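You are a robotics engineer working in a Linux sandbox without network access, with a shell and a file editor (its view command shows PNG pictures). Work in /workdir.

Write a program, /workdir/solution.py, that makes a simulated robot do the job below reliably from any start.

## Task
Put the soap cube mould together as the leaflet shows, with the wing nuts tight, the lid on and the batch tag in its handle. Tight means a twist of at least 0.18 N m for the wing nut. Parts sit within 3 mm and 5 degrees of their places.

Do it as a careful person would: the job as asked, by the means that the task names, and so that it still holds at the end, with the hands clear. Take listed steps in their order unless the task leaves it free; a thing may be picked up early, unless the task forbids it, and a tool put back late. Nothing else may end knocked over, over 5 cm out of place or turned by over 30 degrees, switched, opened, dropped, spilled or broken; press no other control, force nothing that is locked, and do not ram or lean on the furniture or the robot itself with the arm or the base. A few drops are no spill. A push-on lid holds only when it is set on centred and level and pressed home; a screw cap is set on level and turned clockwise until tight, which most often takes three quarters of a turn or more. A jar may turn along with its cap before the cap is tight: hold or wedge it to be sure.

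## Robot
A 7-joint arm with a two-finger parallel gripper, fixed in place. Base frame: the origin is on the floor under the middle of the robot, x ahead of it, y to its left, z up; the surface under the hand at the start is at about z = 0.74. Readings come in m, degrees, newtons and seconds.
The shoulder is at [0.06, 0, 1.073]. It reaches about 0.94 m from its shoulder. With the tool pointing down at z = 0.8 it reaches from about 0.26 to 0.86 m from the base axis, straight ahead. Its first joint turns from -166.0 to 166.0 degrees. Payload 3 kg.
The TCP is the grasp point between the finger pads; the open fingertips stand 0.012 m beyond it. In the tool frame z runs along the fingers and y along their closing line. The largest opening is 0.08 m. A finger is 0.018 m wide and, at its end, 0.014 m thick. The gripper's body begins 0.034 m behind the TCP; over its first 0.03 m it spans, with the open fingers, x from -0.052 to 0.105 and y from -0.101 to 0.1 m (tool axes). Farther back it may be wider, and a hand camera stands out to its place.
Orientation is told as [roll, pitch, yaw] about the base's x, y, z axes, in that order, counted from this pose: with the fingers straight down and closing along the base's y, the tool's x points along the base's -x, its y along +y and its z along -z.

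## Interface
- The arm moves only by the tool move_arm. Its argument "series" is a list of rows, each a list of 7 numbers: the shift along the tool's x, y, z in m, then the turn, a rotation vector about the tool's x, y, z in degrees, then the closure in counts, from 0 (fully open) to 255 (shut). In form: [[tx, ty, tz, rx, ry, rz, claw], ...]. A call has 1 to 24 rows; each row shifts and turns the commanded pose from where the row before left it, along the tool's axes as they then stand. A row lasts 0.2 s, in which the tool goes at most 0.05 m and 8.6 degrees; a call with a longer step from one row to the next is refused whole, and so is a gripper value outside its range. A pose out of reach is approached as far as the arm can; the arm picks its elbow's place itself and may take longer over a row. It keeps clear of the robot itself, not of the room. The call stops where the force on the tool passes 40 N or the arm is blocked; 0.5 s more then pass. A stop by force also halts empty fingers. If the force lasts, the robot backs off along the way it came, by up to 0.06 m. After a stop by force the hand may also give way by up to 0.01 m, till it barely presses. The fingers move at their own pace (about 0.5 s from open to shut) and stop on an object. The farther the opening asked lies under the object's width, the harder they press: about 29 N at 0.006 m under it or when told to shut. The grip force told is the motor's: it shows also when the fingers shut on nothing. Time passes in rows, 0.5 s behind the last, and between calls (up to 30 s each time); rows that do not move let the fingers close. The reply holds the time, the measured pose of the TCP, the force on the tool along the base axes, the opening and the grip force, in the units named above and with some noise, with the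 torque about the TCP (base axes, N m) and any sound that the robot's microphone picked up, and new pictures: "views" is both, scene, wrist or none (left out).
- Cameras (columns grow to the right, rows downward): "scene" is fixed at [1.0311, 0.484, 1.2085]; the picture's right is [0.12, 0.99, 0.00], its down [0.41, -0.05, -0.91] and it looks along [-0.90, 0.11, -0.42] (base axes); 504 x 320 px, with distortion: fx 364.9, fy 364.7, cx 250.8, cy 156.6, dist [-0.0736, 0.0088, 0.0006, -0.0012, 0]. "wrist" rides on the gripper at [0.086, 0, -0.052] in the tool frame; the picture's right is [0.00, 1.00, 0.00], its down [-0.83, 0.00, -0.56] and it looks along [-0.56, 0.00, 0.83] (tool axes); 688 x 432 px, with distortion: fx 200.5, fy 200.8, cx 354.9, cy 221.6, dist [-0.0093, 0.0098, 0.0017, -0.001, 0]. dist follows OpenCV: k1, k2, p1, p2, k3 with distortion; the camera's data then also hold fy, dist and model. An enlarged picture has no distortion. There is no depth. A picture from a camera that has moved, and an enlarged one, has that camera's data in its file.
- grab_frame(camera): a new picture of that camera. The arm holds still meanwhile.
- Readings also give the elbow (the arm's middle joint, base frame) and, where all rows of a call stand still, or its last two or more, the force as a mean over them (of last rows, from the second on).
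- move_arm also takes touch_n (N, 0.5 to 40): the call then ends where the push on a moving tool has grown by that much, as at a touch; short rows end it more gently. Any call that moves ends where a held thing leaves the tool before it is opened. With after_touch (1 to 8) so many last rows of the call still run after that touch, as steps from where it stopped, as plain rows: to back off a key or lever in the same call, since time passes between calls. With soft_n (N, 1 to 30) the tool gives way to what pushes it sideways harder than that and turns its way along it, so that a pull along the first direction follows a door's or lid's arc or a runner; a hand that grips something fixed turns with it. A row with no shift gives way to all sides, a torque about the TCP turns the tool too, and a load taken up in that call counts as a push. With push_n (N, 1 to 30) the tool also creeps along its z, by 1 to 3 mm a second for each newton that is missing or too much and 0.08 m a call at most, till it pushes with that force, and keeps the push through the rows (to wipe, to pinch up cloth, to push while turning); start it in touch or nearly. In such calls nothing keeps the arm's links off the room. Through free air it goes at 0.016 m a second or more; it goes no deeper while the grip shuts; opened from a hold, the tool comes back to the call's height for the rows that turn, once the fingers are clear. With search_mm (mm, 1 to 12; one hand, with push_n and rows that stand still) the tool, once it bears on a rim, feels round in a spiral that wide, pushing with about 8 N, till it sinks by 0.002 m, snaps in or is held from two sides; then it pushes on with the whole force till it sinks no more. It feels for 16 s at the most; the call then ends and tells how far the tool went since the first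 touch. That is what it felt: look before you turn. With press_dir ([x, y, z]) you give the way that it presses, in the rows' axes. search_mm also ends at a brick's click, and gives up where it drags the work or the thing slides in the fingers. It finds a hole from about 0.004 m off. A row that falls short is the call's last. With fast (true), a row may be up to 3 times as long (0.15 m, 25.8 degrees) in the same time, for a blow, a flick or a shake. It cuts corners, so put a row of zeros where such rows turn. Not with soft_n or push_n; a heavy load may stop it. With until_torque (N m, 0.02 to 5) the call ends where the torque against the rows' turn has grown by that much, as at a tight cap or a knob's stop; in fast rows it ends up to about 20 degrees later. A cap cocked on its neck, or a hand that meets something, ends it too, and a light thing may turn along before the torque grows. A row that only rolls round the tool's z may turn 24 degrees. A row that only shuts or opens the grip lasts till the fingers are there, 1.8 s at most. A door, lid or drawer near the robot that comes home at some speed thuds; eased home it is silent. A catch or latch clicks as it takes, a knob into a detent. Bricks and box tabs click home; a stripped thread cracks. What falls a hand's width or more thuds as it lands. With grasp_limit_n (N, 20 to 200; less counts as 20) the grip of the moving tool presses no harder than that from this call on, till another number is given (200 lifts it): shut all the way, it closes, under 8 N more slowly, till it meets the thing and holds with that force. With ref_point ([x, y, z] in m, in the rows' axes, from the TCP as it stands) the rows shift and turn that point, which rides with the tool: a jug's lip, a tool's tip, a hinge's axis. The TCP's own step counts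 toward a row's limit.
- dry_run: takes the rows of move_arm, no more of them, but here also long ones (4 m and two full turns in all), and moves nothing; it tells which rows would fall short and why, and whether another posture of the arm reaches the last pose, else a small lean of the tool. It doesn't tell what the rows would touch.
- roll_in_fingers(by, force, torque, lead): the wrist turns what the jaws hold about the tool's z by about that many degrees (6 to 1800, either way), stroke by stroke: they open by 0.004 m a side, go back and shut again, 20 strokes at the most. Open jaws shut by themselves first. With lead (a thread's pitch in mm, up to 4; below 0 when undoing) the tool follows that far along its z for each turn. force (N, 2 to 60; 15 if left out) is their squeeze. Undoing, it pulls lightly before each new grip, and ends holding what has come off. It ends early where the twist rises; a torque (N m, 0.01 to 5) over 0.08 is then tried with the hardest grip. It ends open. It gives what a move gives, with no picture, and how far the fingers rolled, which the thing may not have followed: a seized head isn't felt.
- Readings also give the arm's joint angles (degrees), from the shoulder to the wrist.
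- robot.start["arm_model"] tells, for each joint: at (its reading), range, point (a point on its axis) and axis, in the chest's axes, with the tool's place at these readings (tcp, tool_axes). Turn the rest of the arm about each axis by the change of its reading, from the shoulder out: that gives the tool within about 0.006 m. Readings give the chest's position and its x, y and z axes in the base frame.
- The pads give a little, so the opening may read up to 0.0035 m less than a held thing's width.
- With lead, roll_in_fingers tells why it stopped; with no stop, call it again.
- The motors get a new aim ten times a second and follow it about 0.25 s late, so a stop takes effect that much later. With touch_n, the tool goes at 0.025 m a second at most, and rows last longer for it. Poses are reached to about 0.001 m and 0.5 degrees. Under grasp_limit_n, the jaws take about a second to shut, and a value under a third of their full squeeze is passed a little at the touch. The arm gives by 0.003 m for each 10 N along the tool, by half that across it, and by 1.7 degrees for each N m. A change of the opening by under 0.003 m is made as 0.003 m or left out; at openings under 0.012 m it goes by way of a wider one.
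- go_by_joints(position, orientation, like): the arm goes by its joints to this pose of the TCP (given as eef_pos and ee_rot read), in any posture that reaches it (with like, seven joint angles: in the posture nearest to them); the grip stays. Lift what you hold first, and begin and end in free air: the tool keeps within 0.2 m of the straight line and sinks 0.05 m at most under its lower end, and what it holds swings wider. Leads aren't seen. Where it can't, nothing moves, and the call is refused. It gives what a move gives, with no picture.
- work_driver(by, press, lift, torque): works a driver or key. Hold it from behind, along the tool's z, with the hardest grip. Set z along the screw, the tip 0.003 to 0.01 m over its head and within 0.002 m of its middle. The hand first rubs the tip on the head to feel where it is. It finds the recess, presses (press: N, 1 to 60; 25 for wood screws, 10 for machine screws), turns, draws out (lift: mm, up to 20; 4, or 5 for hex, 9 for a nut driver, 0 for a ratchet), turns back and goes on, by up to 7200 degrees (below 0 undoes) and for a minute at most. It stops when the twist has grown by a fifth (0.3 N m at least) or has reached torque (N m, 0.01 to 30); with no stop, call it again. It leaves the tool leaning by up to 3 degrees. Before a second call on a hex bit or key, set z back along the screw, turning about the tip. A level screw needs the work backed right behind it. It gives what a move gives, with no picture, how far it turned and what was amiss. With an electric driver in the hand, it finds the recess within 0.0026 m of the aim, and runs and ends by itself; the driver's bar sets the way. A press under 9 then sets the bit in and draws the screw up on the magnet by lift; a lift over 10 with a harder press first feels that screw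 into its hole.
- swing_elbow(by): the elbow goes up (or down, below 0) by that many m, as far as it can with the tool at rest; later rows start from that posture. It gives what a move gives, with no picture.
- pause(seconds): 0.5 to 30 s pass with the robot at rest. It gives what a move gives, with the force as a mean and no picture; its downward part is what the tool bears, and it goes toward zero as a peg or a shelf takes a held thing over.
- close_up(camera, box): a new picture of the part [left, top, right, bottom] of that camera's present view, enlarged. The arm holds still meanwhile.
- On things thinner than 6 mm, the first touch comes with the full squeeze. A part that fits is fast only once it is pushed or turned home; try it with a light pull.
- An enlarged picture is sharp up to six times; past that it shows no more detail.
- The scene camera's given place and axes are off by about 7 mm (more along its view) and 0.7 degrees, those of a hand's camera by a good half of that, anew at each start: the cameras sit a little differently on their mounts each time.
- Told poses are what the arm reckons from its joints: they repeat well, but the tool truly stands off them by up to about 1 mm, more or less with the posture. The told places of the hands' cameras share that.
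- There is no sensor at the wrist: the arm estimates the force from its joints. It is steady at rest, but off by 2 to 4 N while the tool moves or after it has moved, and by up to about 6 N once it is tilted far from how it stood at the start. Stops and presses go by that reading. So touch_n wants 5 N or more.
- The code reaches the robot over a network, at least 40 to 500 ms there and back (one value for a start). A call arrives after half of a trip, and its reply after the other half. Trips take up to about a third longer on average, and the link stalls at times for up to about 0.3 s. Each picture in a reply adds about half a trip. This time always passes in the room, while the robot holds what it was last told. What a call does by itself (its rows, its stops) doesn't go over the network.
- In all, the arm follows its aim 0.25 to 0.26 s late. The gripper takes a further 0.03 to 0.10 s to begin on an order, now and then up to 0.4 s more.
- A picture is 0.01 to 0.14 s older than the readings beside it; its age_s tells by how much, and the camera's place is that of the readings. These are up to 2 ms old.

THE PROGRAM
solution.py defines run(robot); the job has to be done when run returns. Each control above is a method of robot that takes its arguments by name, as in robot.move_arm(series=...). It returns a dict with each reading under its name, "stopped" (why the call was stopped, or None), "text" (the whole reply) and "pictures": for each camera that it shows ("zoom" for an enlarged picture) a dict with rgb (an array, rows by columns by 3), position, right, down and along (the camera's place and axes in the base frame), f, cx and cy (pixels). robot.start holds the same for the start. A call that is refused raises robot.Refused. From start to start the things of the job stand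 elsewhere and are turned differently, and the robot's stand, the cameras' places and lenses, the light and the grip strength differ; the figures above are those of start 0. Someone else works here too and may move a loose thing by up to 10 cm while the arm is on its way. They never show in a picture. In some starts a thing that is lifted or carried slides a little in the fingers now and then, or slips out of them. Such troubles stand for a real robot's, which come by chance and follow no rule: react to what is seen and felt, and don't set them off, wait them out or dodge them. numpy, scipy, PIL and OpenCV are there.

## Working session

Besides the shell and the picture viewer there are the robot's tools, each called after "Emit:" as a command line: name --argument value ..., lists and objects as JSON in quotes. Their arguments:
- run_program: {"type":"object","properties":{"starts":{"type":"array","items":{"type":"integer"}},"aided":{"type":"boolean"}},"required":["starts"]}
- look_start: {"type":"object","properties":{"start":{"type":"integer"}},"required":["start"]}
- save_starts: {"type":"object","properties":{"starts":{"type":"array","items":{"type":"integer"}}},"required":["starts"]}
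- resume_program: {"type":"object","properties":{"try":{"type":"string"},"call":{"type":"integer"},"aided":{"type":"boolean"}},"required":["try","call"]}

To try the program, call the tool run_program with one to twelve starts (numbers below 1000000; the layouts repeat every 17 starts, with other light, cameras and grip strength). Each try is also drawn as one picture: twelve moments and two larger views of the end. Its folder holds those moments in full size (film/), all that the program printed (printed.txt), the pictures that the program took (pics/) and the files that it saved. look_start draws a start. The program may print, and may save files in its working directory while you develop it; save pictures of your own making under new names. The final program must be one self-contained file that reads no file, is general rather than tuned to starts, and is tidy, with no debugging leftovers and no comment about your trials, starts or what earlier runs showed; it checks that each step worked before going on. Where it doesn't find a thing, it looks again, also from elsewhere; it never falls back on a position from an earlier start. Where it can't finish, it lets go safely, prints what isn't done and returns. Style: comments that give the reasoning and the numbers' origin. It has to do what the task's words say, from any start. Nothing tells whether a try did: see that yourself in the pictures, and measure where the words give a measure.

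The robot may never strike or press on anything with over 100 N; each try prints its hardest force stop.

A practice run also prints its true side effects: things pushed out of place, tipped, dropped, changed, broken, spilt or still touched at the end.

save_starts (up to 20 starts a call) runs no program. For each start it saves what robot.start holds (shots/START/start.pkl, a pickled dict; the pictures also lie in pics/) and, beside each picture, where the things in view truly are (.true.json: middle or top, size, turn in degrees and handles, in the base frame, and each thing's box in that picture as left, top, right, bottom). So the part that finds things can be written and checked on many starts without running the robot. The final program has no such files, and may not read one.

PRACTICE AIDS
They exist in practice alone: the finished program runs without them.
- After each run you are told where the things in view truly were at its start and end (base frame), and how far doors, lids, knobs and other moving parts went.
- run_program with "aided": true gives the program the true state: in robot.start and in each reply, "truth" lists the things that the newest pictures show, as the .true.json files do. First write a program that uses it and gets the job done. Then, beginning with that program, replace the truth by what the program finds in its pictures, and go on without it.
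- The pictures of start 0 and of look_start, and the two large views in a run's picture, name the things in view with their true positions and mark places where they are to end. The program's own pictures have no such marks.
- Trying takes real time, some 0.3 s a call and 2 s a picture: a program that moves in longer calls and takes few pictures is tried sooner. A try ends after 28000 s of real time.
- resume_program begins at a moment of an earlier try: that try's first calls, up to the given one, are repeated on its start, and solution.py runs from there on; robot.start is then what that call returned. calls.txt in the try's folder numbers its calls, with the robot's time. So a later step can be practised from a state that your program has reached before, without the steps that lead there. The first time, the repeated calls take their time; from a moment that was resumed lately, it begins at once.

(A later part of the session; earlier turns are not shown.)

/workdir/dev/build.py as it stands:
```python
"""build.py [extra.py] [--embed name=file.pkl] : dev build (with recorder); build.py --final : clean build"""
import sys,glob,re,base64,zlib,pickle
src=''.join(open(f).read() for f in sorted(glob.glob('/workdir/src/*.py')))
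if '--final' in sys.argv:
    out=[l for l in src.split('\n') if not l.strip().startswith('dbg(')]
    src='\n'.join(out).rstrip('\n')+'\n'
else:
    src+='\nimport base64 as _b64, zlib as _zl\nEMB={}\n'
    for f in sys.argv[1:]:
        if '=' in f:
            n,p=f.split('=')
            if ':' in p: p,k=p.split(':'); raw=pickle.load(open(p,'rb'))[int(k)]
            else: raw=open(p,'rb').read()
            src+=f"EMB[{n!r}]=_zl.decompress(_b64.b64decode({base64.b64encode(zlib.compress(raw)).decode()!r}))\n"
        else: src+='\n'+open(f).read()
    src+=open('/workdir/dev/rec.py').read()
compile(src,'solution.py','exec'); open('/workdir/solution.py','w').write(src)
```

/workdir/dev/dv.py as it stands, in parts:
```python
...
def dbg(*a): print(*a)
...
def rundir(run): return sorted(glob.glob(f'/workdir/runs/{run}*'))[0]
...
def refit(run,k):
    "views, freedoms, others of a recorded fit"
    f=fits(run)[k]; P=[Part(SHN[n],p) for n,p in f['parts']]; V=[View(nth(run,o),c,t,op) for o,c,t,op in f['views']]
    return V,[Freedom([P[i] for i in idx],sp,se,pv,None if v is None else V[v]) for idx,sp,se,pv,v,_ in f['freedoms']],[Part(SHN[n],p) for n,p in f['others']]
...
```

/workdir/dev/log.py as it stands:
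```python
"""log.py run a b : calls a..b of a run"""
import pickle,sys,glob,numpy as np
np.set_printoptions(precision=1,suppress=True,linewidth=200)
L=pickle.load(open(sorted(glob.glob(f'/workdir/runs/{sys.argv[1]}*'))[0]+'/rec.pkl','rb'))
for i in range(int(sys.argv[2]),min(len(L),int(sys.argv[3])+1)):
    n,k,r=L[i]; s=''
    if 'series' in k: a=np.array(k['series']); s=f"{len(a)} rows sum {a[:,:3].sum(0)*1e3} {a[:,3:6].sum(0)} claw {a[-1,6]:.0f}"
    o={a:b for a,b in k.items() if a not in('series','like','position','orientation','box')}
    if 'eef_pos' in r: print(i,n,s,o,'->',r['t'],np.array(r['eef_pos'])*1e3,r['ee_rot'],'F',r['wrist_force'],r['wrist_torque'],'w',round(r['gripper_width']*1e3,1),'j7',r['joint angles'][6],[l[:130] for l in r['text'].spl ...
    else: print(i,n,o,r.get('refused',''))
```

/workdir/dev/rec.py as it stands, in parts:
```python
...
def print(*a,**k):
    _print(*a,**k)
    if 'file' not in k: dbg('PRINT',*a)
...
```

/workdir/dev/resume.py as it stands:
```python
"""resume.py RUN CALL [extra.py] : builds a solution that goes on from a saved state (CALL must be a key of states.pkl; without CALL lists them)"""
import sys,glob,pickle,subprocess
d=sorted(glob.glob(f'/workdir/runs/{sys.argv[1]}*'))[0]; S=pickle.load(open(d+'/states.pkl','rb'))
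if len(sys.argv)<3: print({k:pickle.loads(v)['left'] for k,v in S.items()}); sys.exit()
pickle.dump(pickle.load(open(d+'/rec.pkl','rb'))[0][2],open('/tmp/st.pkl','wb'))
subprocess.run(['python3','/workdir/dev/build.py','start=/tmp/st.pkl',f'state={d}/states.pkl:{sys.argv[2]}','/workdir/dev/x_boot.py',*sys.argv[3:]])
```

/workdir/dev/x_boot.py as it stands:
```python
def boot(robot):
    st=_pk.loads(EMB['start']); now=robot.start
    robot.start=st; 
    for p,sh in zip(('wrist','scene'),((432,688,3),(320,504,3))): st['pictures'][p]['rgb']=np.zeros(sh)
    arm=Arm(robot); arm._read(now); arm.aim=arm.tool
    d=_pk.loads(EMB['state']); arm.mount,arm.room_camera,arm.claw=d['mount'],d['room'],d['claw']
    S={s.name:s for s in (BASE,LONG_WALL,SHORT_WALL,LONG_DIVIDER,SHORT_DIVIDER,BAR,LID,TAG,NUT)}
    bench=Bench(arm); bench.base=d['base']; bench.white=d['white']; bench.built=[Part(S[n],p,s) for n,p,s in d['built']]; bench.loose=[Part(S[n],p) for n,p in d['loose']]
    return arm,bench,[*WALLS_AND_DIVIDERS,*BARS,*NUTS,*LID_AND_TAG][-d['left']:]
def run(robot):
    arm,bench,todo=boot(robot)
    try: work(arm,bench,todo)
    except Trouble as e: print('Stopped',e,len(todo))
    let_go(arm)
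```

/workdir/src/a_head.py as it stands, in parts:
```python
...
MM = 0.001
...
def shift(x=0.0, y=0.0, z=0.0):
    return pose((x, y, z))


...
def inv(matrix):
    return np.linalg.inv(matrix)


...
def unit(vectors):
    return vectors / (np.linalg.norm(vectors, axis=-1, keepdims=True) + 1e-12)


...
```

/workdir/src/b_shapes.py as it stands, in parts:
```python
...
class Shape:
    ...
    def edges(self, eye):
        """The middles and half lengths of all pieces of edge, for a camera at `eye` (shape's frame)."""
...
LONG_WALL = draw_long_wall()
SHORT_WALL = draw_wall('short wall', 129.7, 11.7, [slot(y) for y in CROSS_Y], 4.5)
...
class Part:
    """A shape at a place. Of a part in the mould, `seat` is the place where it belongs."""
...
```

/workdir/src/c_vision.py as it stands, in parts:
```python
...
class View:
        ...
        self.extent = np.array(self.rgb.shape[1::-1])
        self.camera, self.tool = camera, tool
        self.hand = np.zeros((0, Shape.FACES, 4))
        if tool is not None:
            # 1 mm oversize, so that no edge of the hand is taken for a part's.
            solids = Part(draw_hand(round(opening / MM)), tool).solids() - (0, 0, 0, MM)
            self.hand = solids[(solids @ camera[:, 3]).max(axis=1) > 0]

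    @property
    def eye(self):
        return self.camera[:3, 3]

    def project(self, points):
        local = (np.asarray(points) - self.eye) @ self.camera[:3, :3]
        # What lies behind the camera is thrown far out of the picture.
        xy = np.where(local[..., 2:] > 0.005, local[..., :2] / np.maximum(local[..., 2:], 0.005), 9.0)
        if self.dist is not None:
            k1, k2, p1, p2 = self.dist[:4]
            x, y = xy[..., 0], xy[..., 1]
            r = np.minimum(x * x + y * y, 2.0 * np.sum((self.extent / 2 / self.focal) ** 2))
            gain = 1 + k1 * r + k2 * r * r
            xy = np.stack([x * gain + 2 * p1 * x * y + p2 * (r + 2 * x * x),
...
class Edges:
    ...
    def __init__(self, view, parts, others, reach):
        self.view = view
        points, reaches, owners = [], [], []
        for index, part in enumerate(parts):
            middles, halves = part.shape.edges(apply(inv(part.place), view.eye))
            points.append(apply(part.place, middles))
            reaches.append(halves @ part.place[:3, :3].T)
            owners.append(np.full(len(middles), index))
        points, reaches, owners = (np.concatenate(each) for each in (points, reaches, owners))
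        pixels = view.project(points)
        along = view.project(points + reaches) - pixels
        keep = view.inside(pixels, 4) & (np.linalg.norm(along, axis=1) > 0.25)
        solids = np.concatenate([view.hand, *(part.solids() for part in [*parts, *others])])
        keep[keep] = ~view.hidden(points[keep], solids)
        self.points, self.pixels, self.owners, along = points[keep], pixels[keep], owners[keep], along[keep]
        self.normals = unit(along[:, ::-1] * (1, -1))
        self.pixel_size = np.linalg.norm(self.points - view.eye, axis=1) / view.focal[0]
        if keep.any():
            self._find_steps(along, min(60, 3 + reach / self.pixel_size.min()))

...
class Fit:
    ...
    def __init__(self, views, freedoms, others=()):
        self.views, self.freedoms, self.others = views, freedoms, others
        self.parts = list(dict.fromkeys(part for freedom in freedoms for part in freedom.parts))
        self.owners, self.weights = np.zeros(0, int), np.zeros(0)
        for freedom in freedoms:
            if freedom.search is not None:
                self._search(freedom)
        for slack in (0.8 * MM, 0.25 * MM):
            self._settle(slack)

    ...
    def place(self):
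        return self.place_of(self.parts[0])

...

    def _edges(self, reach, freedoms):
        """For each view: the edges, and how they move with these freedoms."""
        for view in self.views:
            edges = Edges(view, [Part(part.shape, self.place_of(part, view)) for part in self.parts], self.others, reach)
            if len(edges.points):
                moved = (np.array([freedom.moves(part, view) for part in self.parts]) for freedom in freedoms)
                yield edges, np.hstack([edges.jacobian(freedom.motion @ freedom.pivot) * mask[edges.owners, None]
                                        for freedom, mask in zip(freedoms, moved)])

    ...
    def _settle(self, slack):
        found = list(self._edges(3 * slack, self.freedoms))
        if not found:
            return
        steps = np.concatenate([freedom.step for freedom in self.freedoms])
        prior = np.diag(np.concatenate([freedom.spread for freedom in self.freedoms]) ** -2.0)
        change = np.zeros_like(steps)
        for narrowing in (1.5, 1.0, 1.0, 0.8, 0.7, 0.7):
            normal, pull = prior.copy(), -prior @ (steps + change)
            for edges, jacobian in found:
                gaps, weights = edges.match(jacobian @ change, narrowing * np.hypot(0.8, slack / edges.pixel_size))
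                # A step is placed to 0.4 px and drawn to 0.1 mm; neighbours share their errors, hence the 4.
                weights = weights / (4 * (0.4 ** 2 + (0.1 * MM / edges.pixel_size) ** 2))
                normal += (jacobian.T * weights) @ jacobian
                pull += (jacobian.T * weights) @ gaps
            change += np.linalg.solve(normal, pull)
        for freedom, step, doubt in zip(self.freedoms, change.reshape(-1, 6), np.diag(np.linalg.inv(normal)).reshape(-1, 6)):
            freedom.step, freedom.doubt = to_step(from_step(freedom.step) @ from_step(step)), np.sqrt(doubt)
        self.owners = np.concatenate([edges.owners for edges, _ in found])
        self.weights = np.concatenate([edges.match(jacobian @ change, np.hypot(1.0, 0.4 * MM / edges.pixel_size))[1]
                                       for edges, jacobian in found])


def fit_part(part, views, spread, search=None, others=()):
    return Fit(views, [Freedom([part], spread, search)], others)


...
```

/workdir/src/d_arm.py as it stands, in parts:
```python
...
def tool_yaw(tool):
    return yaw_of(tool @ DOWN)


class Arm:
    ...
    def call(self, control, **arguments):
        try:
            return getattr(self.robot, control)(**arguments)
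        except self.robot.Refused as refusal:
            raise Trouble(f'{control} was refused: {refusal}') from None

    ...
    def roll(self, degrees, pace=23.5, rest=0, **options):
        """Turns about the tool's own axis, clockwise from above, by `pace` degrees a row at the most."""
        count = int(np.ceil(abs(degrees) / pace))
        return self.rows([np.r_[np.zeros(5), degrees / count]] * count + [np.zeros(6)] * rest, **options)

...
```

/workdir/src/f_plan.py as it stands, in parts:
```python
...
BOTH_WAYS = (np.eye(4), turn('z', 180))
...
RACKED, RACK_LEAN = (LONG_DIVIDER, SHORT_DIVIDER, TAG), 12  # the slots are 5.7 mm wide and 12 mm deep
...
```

```bash
cd /workdir && grep -h -B1 -E "check" runs/024_start{19,23}/dbg.txt | grep -v '^--' | sed -e 's/.*| part/part/' | paste - - | cut -c1-170; grep -h "  part " runs/024_start{19,23,26}/dbg.txt | awk '{print $(NF-1), $NF}' | tr '\n' ';'
```

```text
part [-0.3   0.49  0.37  0.14  0.07  0.03] 0.89 405	[77|40]   check [-0.26  0.29  0.32  0.06  0.02 -0.  ]
part [ 0.61 -0.39  0.69 -0.07  0.02  0.02] 0.87 324	[101|47]   check [ 0.37 -0.37  0.72 -0.   -0.   -0.02]
part [-0.55 -0.18  0.58 -0.52  0.26 -0.03] 0.87 119	[125|54]   check [-0.93 -0.82 -0.09 -0.56  0.13  0.03]
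part [ 0.29 -0.06  0.62  0.13  0.15  0.04] 0.86 120	[149|61]   check [ 0.75 -0.    0.14  0.09  0.28 -0.04]
part [ 0.05  0.66 -0.29  0.1   0.1   0.2 ] 0.88 247	[173|67]   check [-0.37  1.58 -0.48  0.06  0.11  0.09]
part [ 0.5  -0.35 -0.25 -0.17  0.09 -0.06] 0.89 239	[201|75]   check [ 0.16  1.28 -0.43 -0.16 -0.02 -0.13]
part [-0.25 -0.73 -0.26 -0.11 -0.17  0.31] 0.93 109	[225|81]   check [-0.86 -0.5  -0.5  -0.11 -0.12  0.24]
part [ 0.23 -0.81  0.19  0.01 -0.01 -0.02] 0.92 100	[249|87]   check [ 0.71  0.06 -0.44 -0.06  0.06  0.05]
part [ 0.08 -0.72  0.29  0.04  0.04 -0.01] 0.91 101	[273|93]   check [ 0.4  -0.05 -0.31  0.01  0.07  0.06]
part [-0.13 -0.58  0.18  0.03 -0.04  0.15] 0.94 99	[297|99]   check [ 0.45 -0.27 -0.42  0.03  0.02  0.29]
part [-0.5   0.51  0.79  0.31 -0.01  0.17] 0.86 186	[329|109]   check [-0.6   0.19  0.17  0.36  0.05  0.19]
part [ 0.84  0.22  0.49 -0.01 -0.03 -0.03] 0.89 191	[353|115]   check [ 0.4   0.28  0.37 -0.03  0.03 -0.05]
part [-0.21  0.91  1.06  0.15  0.15 -0.07] 0.68 680	[845|473]   check [-0.27  0.95  0.79  0.2   0.16 -0.09]
part [-0.27 -0.32  3.81 -0.15  0.1  -0.08] 0.88 107	[1007|533]   check [ 0.47  0.05  3.15 -0.16  0.11 -0.  ]
part [0.33 0.14 0.33 0.18 0.06 0.06] 0.9 414	[77|40]   check [ 0.32  0.15  0.42  0.17 -0.02  0.05]
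part [ 0.49 -0.47  0.45 -0.37 -0.01 -0.01] 0.9 322	[101|47]   check [ 0.49 -0.52  0.53 -0.31  0.01 -0.01]
part [-0.48 -0.14  0.38 -0.56 -0.06  0.06] 0.89 123	[125|54]   check [-0.74 -0.26  0.15 -0.52 -0.06 -0.29]
part [ 0.82 -0.43  0.23  0.2  -0.05  0.06] 0.86 139	[149|61]   check [ 1.27 -0.42  0.16  0.15 -0.   -0.31]
part [-0.82  1.52 -0.3   0.29 -0.   -0.13] 0.91 265	[173|67]   check [-0.5   2.47 -0.54  0.28 -0.06 -0.21]
part [-0.41 -0.07 -0.2  -0.11  0.08 -0.15] 0.9 263	[197|73]   check [-0.3   1.93 -0.47 -0.11 -0.01 -0.21]
part [-0.61 -0.29 -0.    0.22 -0.01 -0.15] 0.9 106	[221|79]   check [-1.24 -0.48 -0.44  0.29  0.01 -0.44]
part [ 1.1   0.51  0.03  0.35 -0.03 -0.  ] 0.9 114	[245|85]   check [ 1.75  1.02 -0.36  0.33 -0.09 -0.27]
part [-0.17  0.46 -0.31  0.2  -0.08  0.18] 0.92 104	[269|91]   check [ 0.32  0.95 -0.31  0.14 -0.13 -0.12]
part [-0.23  0.45  0.04  0.1  -0.07  0.16] 0.91 105	[293|97]   check [ 0.36  0.63 -0.23  0.09 -0.09 -0.19]
part [ 0.81  0.24  0.73  0.05  0.07 -0.09] 0.82 193	[317|103]   check [ 0.36 -0.03  0.24  0.05  0.08 -0.08]
part [ 0.55  0.46  0.32 -0.02  0.08  0.03] 0.87 194	[341|109]   check [ 0.59  0.62  0.51 -0.01  0.05 -0.05]
part [-0.51 -0.65  1.18 -0.02 -0.1  -0.04] 0.71 713	[802|442]   check [-0.42 -0.57  0.95 -0.01 -0.17 -0.02]
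0.89 91;0.95 123;0.95 123;0.93 71;0.95 71;0.84 127;0.85 134;0.94 89;0.91 92;0.98 92;0.98 90;0.91 79;0.88 91;0.78 347;0.63 64;0.82 79;0.87 91;0.93 127;0.83 127;0.94 69;0.93 70;0.92 143;0.84 155;0.96 89;0.87 90;0.94 96;0.83 95;0.9 91;0.88 91;0.73 350;0.83 79;0.81 79;0.81 79;0.83 79;0.9 91;0.95 132;0.95 126;0.95 72;0.95 72;0.97 159;0.97 159;0.98 89;0.98 89;0.94 96;0.96 96;0.91 91;0.91 86;0.91 91;
```

```bash
cd /workdir && python3 dev/log.py 024_start19 692 698 | cut -c1-260; python3 dev/log.py 024_start26 765 770 | cut -c1-260; cat > dev/x_t1.py <<'E'
def run(robot):
    arm,bench,todo=boot(robot); arm.claw=191
    y0=tool_yaw(arm.tool); out=[]
    def step(d):
        arm.roll(d,rest=3); r=arm.call('pause',seconds=1.0)
        snd=[l for l in (arm.reply['text']+r['text']).split('\n') if 'sound' in l.lower() or 'crack' in l.lower()]
        out.append(f"{y0-tool_yaw(arm.aim):.0f}/{y0-tool_yaw(arm.tool):.1f} T{arm.torque[2]:.2f}/{r['wrist_torque'][2]:.2f} w{arm.opening*1e3:.1f}{snd or ''}")
    for k in range(14): step(2)
    for k in range(6): step(-2)
    for k in range(12): step(2)
    print(' | '.join(out))
E
python3 dev/resume.py 024_start19 589 dev/x_t1.py
```

```text
692 move_arm 5 rows sum [ 0.   0.  23.6] [ 0. -0. -0.] claw 191 {'touch_n': 8} -> 1122.2 [ 61.5 792.3 853.3] [-0.1, -0.1, -99.6] F [0.2, 1.7, 1.1] [-0.15, -0.02, 0.05] w 19.6 j7 -169.8 
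693 move_arm 24 rows sum [0. 0. 0.] [ 0.   0.  95.1] claw 191 {'until_torque': 0.35} -> 1127.6 [ 61.5 792.  852.6] [-0.1, 0.1, 165.6] F [0.2, -0.5, -3.2] [0.04, 0.1, -0.05] w 20.2 j7 -79.7 
694 move_arm 24 rows sum [0. 0. 0.] [ 0.   0.  95.1] claw 191 {'until_torque': 0.35} -> 1129.8 [ 61.5 792.  852.8] [0.0, 0.3, 142.1] F [-0.4, 1.6, -1.6] [-0.08, 0.24, 0.1] w 18.5 j7 -56.8 ['stopped in row 7: the torque grew by the amount asked; the commanded p
695 move_arm 1 rows sum [0. 0. 0.] [  0.   0. -10.] claw 191 {} -> 1131.1 [ 61.8 792.  852.7] [0.0, 0.3, 151.4] F [2.1, 1.9, -1.4] [-0.26, 0.3, 0.06] w 20.2 j7 -65.6 
696 move_arm 24 rows sum [0. 0. 0.] [ 0.  0. 36.] claw 191 {'until_torque': 0.35} -> 1133.9 [ 61.8 792.  852.6] [0.0, 0.3, 137.5] F [1.3, 0.0, -0.9] [0.05, 0.25, -0.16] w 20.1 j7 -52.1 ['stopped in row 12: the torque grew by the amount asked; the commanded pos
697 move_arm 4 rows sum [ -0.  -0. -30.] [ 0.  0. -8.] claw 191 {} -> 1135.3 [ 61.3 792.2 882.7] [0.0, 0.3, 145.5] F [-0.3, 0.0, 0.1] [-0.08, 0.07, -0.1] w 20.1 j7 -59.5 
698 move_arm 3 rows sum [  0.3   0.  -67.4] [-0. -0.  0.] claw 191 {} -> 1136.5 [ 61.7 792.6 949.8] [0.0, 0.3, 145.5] F [0.8, 0.7, 0.0] [-0.07, 0.15, 0.07] w 20.1 j7 -58.8 
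765 move_arm 5 rows sum [ 0.  -0.  23.6] [ 0. -0. -0.] claw 191 {'touch_n': 8} -> 1278.2 [374.7 736.7 852.3] [0.0, -0.1, -122.6] F [0.4, -0.4, 0.3] [0.17, -0.17, 0.1] w 19.5 j7 -169.8 
766 move_arm 24 rows sum [0. 0. 0.] [ 0.   0.  95.1] claw 191 {'until_torque': 0.35} -> 1283.7 [374.3 736.6 852. ] [-0.1, -0.1, 142.4] F [0.4, 0.4, 0.1] [-0.05, -0.09, 0.0] w 20.1 j7 -78.7 
767 move_arm 24 rows sum [0. 0. 0.] [ 0.   0.  95.1] claw 191 {'until_torque': 0.35} -> 1285.8 [374.3 736.7 851.9] [-0.1, -0.2, 121.6] F [0.4, 0.5, 0.5] [0.16, 0.0, 0.42] w 18.2 j7 -58.5 ['stopped in row 7: the torque grew by the amount asked; the commanded po
768 move_arm 1 rows sum [0. 0. 0.] [  0.   0. -10.] claw 191 {} -> 1287.1 [374.8 736.3 852. ] [-0.1, -0.1, 131.3] F [0.2, 0.6, 0.3] [0.07, -0.11, 0.05] w 19.8 j7 -67.8 
769 move_arm 24 rows sum [0. 0. 0.] [ 0.  0. 36.] claw 191 {'until_torque': 0.35} -> 1290.1 [374.7 736.4 852. ] [-0.1, -0.1, 116.8] F [0.6, 0.3, -0.7] [0.09, 0.07, 0.11] w 29.7 j7 -53.5 ['stopped in row 12: the torque grew by the amount asked; the commanded po
770 move_arm 3 rows sum [  0.   0. -30.] [ 0. -0. -8.] claw 191 {} -> 1291.3 [374.8 736.4 881.8] [-0.1, -0.1, 124.6] F [0.9, 0.8, -0.2] [-0.19, 0.16, -0.14] w 19.8 j7 -60.9 
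```

Emit:
resume_program --try "024_start19" --call 695

```text
start 19: the program ran to its end; ended at 1228 s after 64 calls; force stops 0; side effects: wj mould nut1 is still touched; picture: runs/026_start19/film.png
truly, at the start (base frame, m): cube mould base middle [0.185, 0.721, 0.793], turned -1.0 degrees; long mould wall middle [-0.098, 0.623, 0.774], turned -1.0 degrees; short mould wall middle [0.538, 0.647, 0.774], turned -91.0 degrees; long divider middle [0.482, 0.793, 0.771], turned -1.0 degrees; clamp bar middle [0.181, 0.586, 0.762], turned 89.0 degrees; long mould wall middle [-0.143, 0.58, 0.774], turned 1.0 degrees; short mould wall middle [0.583, 0.646, 0.774], turned 89.0 degrees; long divider middle [0.481, 0.751, 0.771], turned -1.0 degrees; clamp bar middle [0.18, 0.524, 0.762], turned 89.0 degrees; short divider middle [0.368, 0.651, 0.771], turned 89.0 degrees; short divider middle [0.409, 0.65, 0.771], turned 89.0 degrees; short divider middle [0.45, 0.649, 0.771], turned 89.0 degrees; short divider middle [0.491, 0.648, 0.771], turned 89.0 degrees; mould lid middle [-0.1, 0.748, 0.767], turned -1.0 degrees; batch tag middle [0.55, 0.532, 0.774], turned -1.0 degrees; wing nut middle [0.471, 0.489, 0.758], turned -170.0 degrees
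truly, at the end (base frame, m): cube mould base middle [0.184, 0.717, 0.793], turned -2.0 degrees; long mould wall middle [0.186, 0.788, 0.794], turned -2.0 degrees; short mould wall middle [0.289, 0.714, 0.794], turned -92.0 degrees; long divider middle [0.184, 0.698, 0.791], turned -2.0 degrees; clamp bar middle [0.308, 0.712, 0.824], turned 178.0 degrees; long mould wall middle [0.182, 0.648, 0.794], turned 178.0 degrees; short mould wall middle [0.078, 0.723, 0.794], turned 88.0 degrees; long divider middle [0.185, 0.739, 0.791], turned -2.0 degrees; clamp bar middle [0.059, 0.723, 0.824], turned 178.0 degrees; short divider middle [0.123, 0.721, 0.791], turned -92.0 degrees; short divider middle [0.164, 0.719, 0.791], turned 88.0 degrees; short divider middle [0.205, 0.718, 0.791], turned 88.0 degrees; short divider middle [0.245, 0.716, 0.791], turned 88.0 degrees; mould lid middle [-0.1, 0.747, 0.767], turned -2.0 degrees; batch tag middle [0.548, 0.523, 0.774], turned -2.0 degrees; wing nut middle [0.311, 0.782, 0.838], turned -137.0 degrees
2/1.9 T-0.06/-0.06 w20.2 | 4/3.8 T-0.06/-0.06 w20.2 | 6/5.6 T-0.01/-0.01 w20.2 | 8/7.9 T-0.03/-0.03 w20.2 | 10/9.7 T-0.16/-0.15 w20.2 | 12/11.2 T0.28/0.27 w18.9 | 14/13.2 T0.27/0.23 w18.7 | 16/15.1 T0.42/0.33 w18.5 | 18/17.0 T0.24/0.14 w18.5 | 20/18.9 T0.24/0.12 w18.5 | 22/21.1 T0.39/0.30 w18.9 | 24/22.9 T0.32/0.21 w19.0 | 26/24.8 T0.46/0.34 w19.2 | 28/26.7 T0.48/0.37 w19.4 | 26/25.3 T0.31/0.29 w18.4 | 24/23.5 T0.27/0.27 w17.3 | 22/21.8 T0.03/0.02 w19.9 | 20/19.9 T0.00/-0.01 w19.9 | 18/18.0 T-0.06/-0.08 w19.9 | 16/15.7 T-0.06/-0.03 w19.9 | 18/17.6 T-0.14/-0.13 w19.9 | 20/19.8 T-0.01/-0.02 w19.9 | 22/22.1 T-0.08/-0.05 w19.9 | 24/23.9 T-0.02/-0.01 w19.9 | 26/25.7 T-0.03/-0.03 w19.9 | 28/27.5 T-0.06/-0.04 w20.4 | 30/28.9 T0.54/0.52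 w19.6 | 32/30.5 T0.76/0.68 w19.0 | 34/32.7 T0.78/0.64 w18.7 | 36/34.6 T0.76/0.59 w18.5 | 38/36.6 T0.60/0.44 w18.4 | 40/38.3 T0.67/0.50 w18.5
real s 185 cpu 1
```

```bash
cd /workdir
python3 - <<'E'
import re
p='src/c_vision.py'; s=open(p).read()
s=s.replace("""        points, reaches, owners = [], [], []
""","""        points, reaches, owners, crosswise = [], [], [], []
""")
s=s.replace("""            owners.append(np.full(len(middles), index))
        points, reaches, owners = (np.concatenate(each) for each in (points, reaches, owners))
""","""            owners.append(np.full(len(middles), index))
            crosswise.append(np.abs(unit(halves)[:, 0]) < 0.7)
        points, reaches, owners, crosswise = (np.concatenate(each) for each in (points, reaches, owners, crosswise))
""")
s=s.replace("""        self.normals = unit(along[:, ::-1] * (1, -1))
""","""        self.normals, self.crosswise = unit(along[:, ::-1] * (1, -1)), crosswise[keep]
""")
s=s.replace("""        self.owners, self.weights = np.zeros(0, int), np.zeros(0)
""","""        self.owners, self.weights, self.crosswise = np.zeros(0, int), np.zeros(0), np.zeros(0, bool)
""")
s=s.replace("""        self.owners = np.concatenate([edges.owners for edges, _ in found])
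""","""        self.owners = np.concatenate([edges.owners for edges, _ in found])
        self.crosswise = np.concatenate([edges.crosswise for edges, _ in found])
""")
s=s.replace("""    def _edges(self, reach, freedoms):""","""    @property
    def cross_support(self):
        \"\"\"The support of the edges across a part. Its long edges fit as well when it is shifted along them.\"\"\"
        return self.weights[self.crosswise].sum() / max(self.crosswise.sum(), 4)

    def _edges(self, reach, freedoms):""")
open(p,'w').write(s)
E
cat > dev/t26.py <<'E'
exec(open('/workdir/dev/dv.py').read())
for run in sys.argv[1:]:
    for l in open(rundir(run)+'/dbg.txt'):
        if '  part ' not in l or 'mould' in l: continue
        k=int(l.split('|')[1].split(']')[0]); V,F,O=refit(run,k); p=F[0].parts[0]
        out=[]
        for dx in (0,.008,.016,.03,-.041,.06):
            q=Part(p.shape,p.place@shift(dx))
            spread = (0.005, 0.005, 0.7 * MM, 3 if p.shape in RACKED else 0.2, 0.3, 1.5)
            ways = BOTH_WAYS if p.shape in (LONG_WALL, SHORT_WALL) else BOTH_WAYS[:1]
            f=max((fit_part(Part(q.shape,q.place@w),V,spread,(0.01,0.01,0,0,0,2),O) for w in ways),key=lambda f:f.support)
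            out.append(f'{(inv(p.place)@f.place)[0,3]*1e3*1:5.1f} {f.support:.2f}/{f.cross_support:.2f}')
        print(f'{p.shape.name:14}',f.crosswise.sum(),' | '.join(out))
E
python3 dev/t26.py 024_start19 024_start26
```

```text
clamp bar      16   0.7 0.88/0.91 |   0.7 0.88/0.91 |  11.7 0.54/0.21 |  25.7 0.55/0.08 | -42.5 0.61/0.05 |  55.4 0.52/0.10
long wall      38   0.0 0.95/0.88 |   0.0 0.95/0.88 |  18.3 0.67/0.42 |  36.3 0.66/0.36 | -40.6 0.76/0.52 |  62.9 0.64/0.37
long wall      38  -0.2 0.95/0.88 |  -0.2 0.95/0.88 |  19.7 0.65/0.40 |  33.6 0.63/0.34 | -41.1 0.76/0.56 |  64.1 0.62/0.32
short wall     27  -0.1 0.93/0.87 |  -0.1 0.93/0.87 |   6.6 0.69/0.40 |  15.4 0.67/0.33 | -41.2 0.82/0.69 |  48.2 0.65/0.39
short wall     15   0.2 0.95/0.91 |   0.3 0.95/0.90 |  16.7 0.73/0.39 |  35.4 0.73/0.49 | -41.0 0.65/0.42 |  61.5 0.65/0.34
long divider   39   0.1 0.85/0.74 |   0.1 0.84/0.72 |  16.5 0.88/0.78 |  33.7 0.88/0.79 | -40.6 0.80/0.73 |  58.4 0.72/0.49
long divider   41  -0.4 0.84/0.72 |  -0.4 0.84/0.72 |  14.9 0.61/0.28 |  28.5 0.58/0.26 | -41.1 0.78/0.67 |  60.0 0.61/0.28
short divider  31   4.1 0.93/0.89 |   8.6 0.93/0.87 |  16.5 0.92/0.90 |  19.1 0.90/0.86 | -43.5 0.97/0.95 |  54.3 0.83/0.73
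short divider  34  -8.8 0.90/0.88 |  -4.5 0.90/0.89 |   4.4 0.82/0.72 |  28.1 0.82/0.74 | -40.4 0.88/0.90 |  60.0 0.78/0.70
short divider  34  -4.5 0.98/0.97 |   4.8 0.88/0.80 |   5.4 0.88/0.79 |  27.2 0.86/0.75 | -42.0 0.97/0.95 |  59.8 0.83/0.74
short divider  34  -5.3 0.98/0.98 |  -5.3 0.98/0.98 |  -0.1 0.91/0.82 |  27.1 0.85/0.76 | -41.6 0.97/0.95 |  59.8 0.84/0.74
clamp bar      16  -3.0 0.91/0.96 |   8.4 0.55/0.19 |  17.2 0.54/0.25 |  27.5 0.55/0.08 | -38.7 0.60/0.02 |  56.8 0.51/0.03
clamp bar      16  -1.4 0.88/0.93 |  -1.4 0.88/0.93 |  17.3 0.52/0.18 |  30.6 0.54/0.08 | -41.3 0.60/0.07 |  59.4 0.49/0.07
lid            67   0.1 0.78/0.78 |   0.1 0.78/0.78 |  20.1 0.60/0.29 |  26.2 0.59/0.27 | -37.1 0.57/0.14 |  58.8 0.49/0.10
batch tag      23  -4.0 0.66/0.66 |   5.9 0.60/0.53 |  16.6 0.63/0.62 |  30.6 0.74/0.77 | -41.1 0.78/0.88 |  58.2 0.64/0.60
batch tag      22   0.7 0.82/0.79 |   2.7 0.82/0.80 |   4.8 0.81/0.82 |  34.2 0.59/0.75 | -39.2 0.92/0.98 |  61.9 0.65/0.49
clamp bar      16  -0.2 0.89/0.91 |  -0.7 0.89/0.94 |  20.1 0.58/0.30 |  29.9 0.59/0.10 | -44.6 0.66/0.11 |  55.9 0.56/0.18
long wall      56   0.7 0.95/0.91 |   0.7 0.95/0.91 |  17.3 0.62/0.36 |  26.1 0.63/0.42 | -39.8 0.76/0.62 |  54.5 0.59/0.31
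long wall      35  -0.2 0.95/0.90 |  -0.2 0.95/0.90 |  18.4 0.66/0.26 |  33.5 0.65/0.35 | -41.1 0.76/0.54 |  64.2 0.65/0.26
short wall     10   0.5 0.95/0.90 |   0.5 0.95/0.90 |  18.9 0.78/0.42 |  34.6 0.76/0.44 | -40.3 0.69/0.46 |  62.5 0.79/0.44
short wall     10  -0.6 0.95/0.90 |  -0.6 0.95/0.90 |  18.3 0.78/0.44 |  30.9 0.73/0.42 | -41.5 0.66/0.41 |  61.7 0.78/0.46
long divider   71  -0.7 0.97/0.96 |   6.4 0.91/0.86 |   6.5 0.91/0.86 |  21.7 0.88/0.83 | -40.7 0.95/0.91 |  47.2 0.91/0.84
long divider   60  -0.9 0.97/0.96 |   6.1 0.91/0.87 |  13.2 0.90/0.79 |  23.3 0.89/0.80 | -41.2 0.95/0.91 |  52.9 0.90/0.81
short divider  32   0.1 0.98/0.97 |   7.8 0.97/0.94 |  11.0 0.94/0.89 |  18.1 0.92/0.86 | -42.0 0.97/0.95 |  54.5 0.89/0.77
short divider  32   0.3 0.98/0.98 |   7.3 0.96/0.92 |  10.9 0.95/0.90 |  18.3 0.93/0.86 | -43.2 0.97/0.95 |  51.8 0.89/0.76
short divider  33   0.2 0.94/0.91 |   0.3 0.95/0.92 |   0.6 0.96/0.94 |  27.5 0.89/0.78 | -42.0 0.90/0.82 |  54.6 0.88/0.79
short divider  34   0.1 0.96/0.92 |   0.1 0.96/0.93 |   0.2 0.97/0.94 |  18.7 0.90/0.79 | -41.1 0.96/0.95 |  59.5 0.85/0.75
clamp bar      16   0.8 0.89/0.92 |   0.5 0.91/0.93 |  12.7 0.60/0.20 |  30.4 0.60/0.12 | -40.9 0.66/0.18 |  59.6 0.56/0.12
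clamp bar      11  -0.4 0.91/0.92 |  -0.2 0.91/0.93 |  20.2 0.63/0.32 |  27.2 0.59/0.13 | -41.4 0.66/0.13 |  53.9 0.61/0.18
clamp bar      16  -1.4 0.91/0.94 |  -1.4 0.91/0.94 |   9.5 0.58/0.22 |  27.2 0.58/0.12 | -39.8 0.66/0.16 |  58.2 0.56/0.13
```

```bash
cd /workdir && python3 - <<'E'
import re,glob,numpy as np
for run in ('024_start19','024_start23','024_start26','023_start0','021_start14','021_start16','021_start3'):
    try: T=open(f'runs/{run}/dbg.txt').read()
    except: continue
    m=[float(x) for x in re.findall(r'mould \[.*?\] ([\d.]+) \|',T)]
    print(run,len(m),np.percentile(m,[0,5,25,50,100]))
E
grep -E "mould|=====|seen|down" runs/024_start26/dbg.txt | sed -n 1,22p | cut -c1-170
```

```text
024_start19 136 [0.57   0.6275 0.63   0.83   0.91  ]
024_start23 281 [0.51 0.6  0.61 0.61 0.89]
024_start26 96 [0.86 0.87 0.89 0.9  0.93]
[52|33] ===== long wall grasp 0 0 0 yaw 135 way 0.0 t 90.8
[67|36]   mould [-0.03 -0.02 -0.04 -0.   -0.06  0.  ] 0.91 | part [-0.34 -0.07 -0.14 -0.18 -0.24 -0.09] 0.89 221
[67|37]   mould [-0.03 -0.02 -0.05 -0.   -0.05 -0.  ] 0.91 | part [-0.36 -0.07 -0.15 -0.18 -0.26 -0.09] 0.89 221
[67|37]   seen  [-0.44 -0.22 88.5  -0.08  0.4   0.21]
[69|37]   down  (0, 0, 0) [-0.15 -0.08 60.9  -0.18 -0.1   0.21] [ 0.8  0.7 -0.4]
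[71|38]   mould [-0.08  0.24  0.01  0.1  -0.12  0.04] 0.91 | part [ 0.03  0.02  0.07 -0.1  -0.04 -0.01] 0.89 221
[71|39]   mould [-0.08  0.24  0.01  0.1  -0.12  0.04] 0.91 | part [ 0.03  0.02  0.07 -0.1  -0.04 -0.01] 0.89 221
[71|39]   seen  [ 0.05 -0.31 60.65 -0.38  0.    0.17]
[73|39]   down  (0, 0, 0) [-1.94  0.57 49.95  0.22 -0.2   0.18] [0.6 2.  0.5]
[75|40]   mould [ 0.26 -0.32  0.04 -0.02 -0.02 -0.05] 0.91 | part [-0.04  0.25 -1.03 -0.02  1.84 -0.05] 0.82 215
[75|41]   mould [ 0.24 -0.27  0.13  0.   -0.07 -0.03] 0.91 | part [-0.22 -0.01 -0.1   0.15  2.73  0.18] 0.89 222
[75|41]   seen  [-0.34  0.88 50.1   0.47 -2.97  0.01]
[77|41]   down  (0, 0, 0) [ 2.61 -0.03  0.86 -0.14  0.23 -0.38] [ 1.1 -2.3  6.9]
[81|42]   mould [ 2.18  0.62  0.02  0.1  -0.13 -0.63] 0.91 | part [ 2.05  0.4   0.12  0.26 -0.23 -0.63] 0.89 378
[81|42] ===== long wall grasp 0 0 0 yaw 135 way 0.0 t 127.3
[95|45]   mould [ 0.21  0.46 -0.06  0.04 -0.06 -0.06] 0.91 | part [-0.35 -0.07 -0.48 -0.21 -0.15 -0.1 ] 0.92 159
[95|46]   mould [ 0.21  0.46 -0.06  0.04 -0.06 -0.06] 0.91 | part [-0.36 -0.07 -0.51 -0.21 -0.18 -0.1 ] 0.92 159
[95|46]   seen  [ 0.72  0.33 89.21  0.15 -0.42  0.21]
[97|46]   down  (0, 0, 0) [ 0.01  0.35 60.5   0.25  0.08 -0.2 ] [ 0.5 -1.1 -1.1]
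[99|47]   mould [-0.16 -0.11  0.33  0.11 -0.09  0.02] 0.91 | part [ 0.03 -0.02 -0.12  0.12  0.04  0.01] 0.92 158
[99|48]   mould [-0.16 -0.11  0.33  0.11 -0.09  0.02] 0.91 | part [ 0.03 -0.02 -0.13  0.12  0.04  0.01] 0.92 158
[99|48]   seen  [-0.21  0.05 60.32  0.2   0.09 -0.22]Traceback (most recent call last):
  File "<stdin>", line 6, in <module>
    return _quantile_unchecked(
        a, q, axis, out, overwrite_input, method, keepdims, weights)
    return _ureduce(a,
                    func=_quantile_ureduce_func,
    ...<5 lines>...
                    overwrite_input=overwrite_input,
                    method=method)
    r = func(a, **kwargs)
    result = _quantile(arr,
                       quantiles=q,
    ...<2 lines>...
                       out=out,
                       weights=wgt)
    slices_having_nans = np.isnan(arr[-1, ...])
                                  ~~~^^^^^^^^^
IndexError: index -1 is out of bounds for axis 0 with size 0
```

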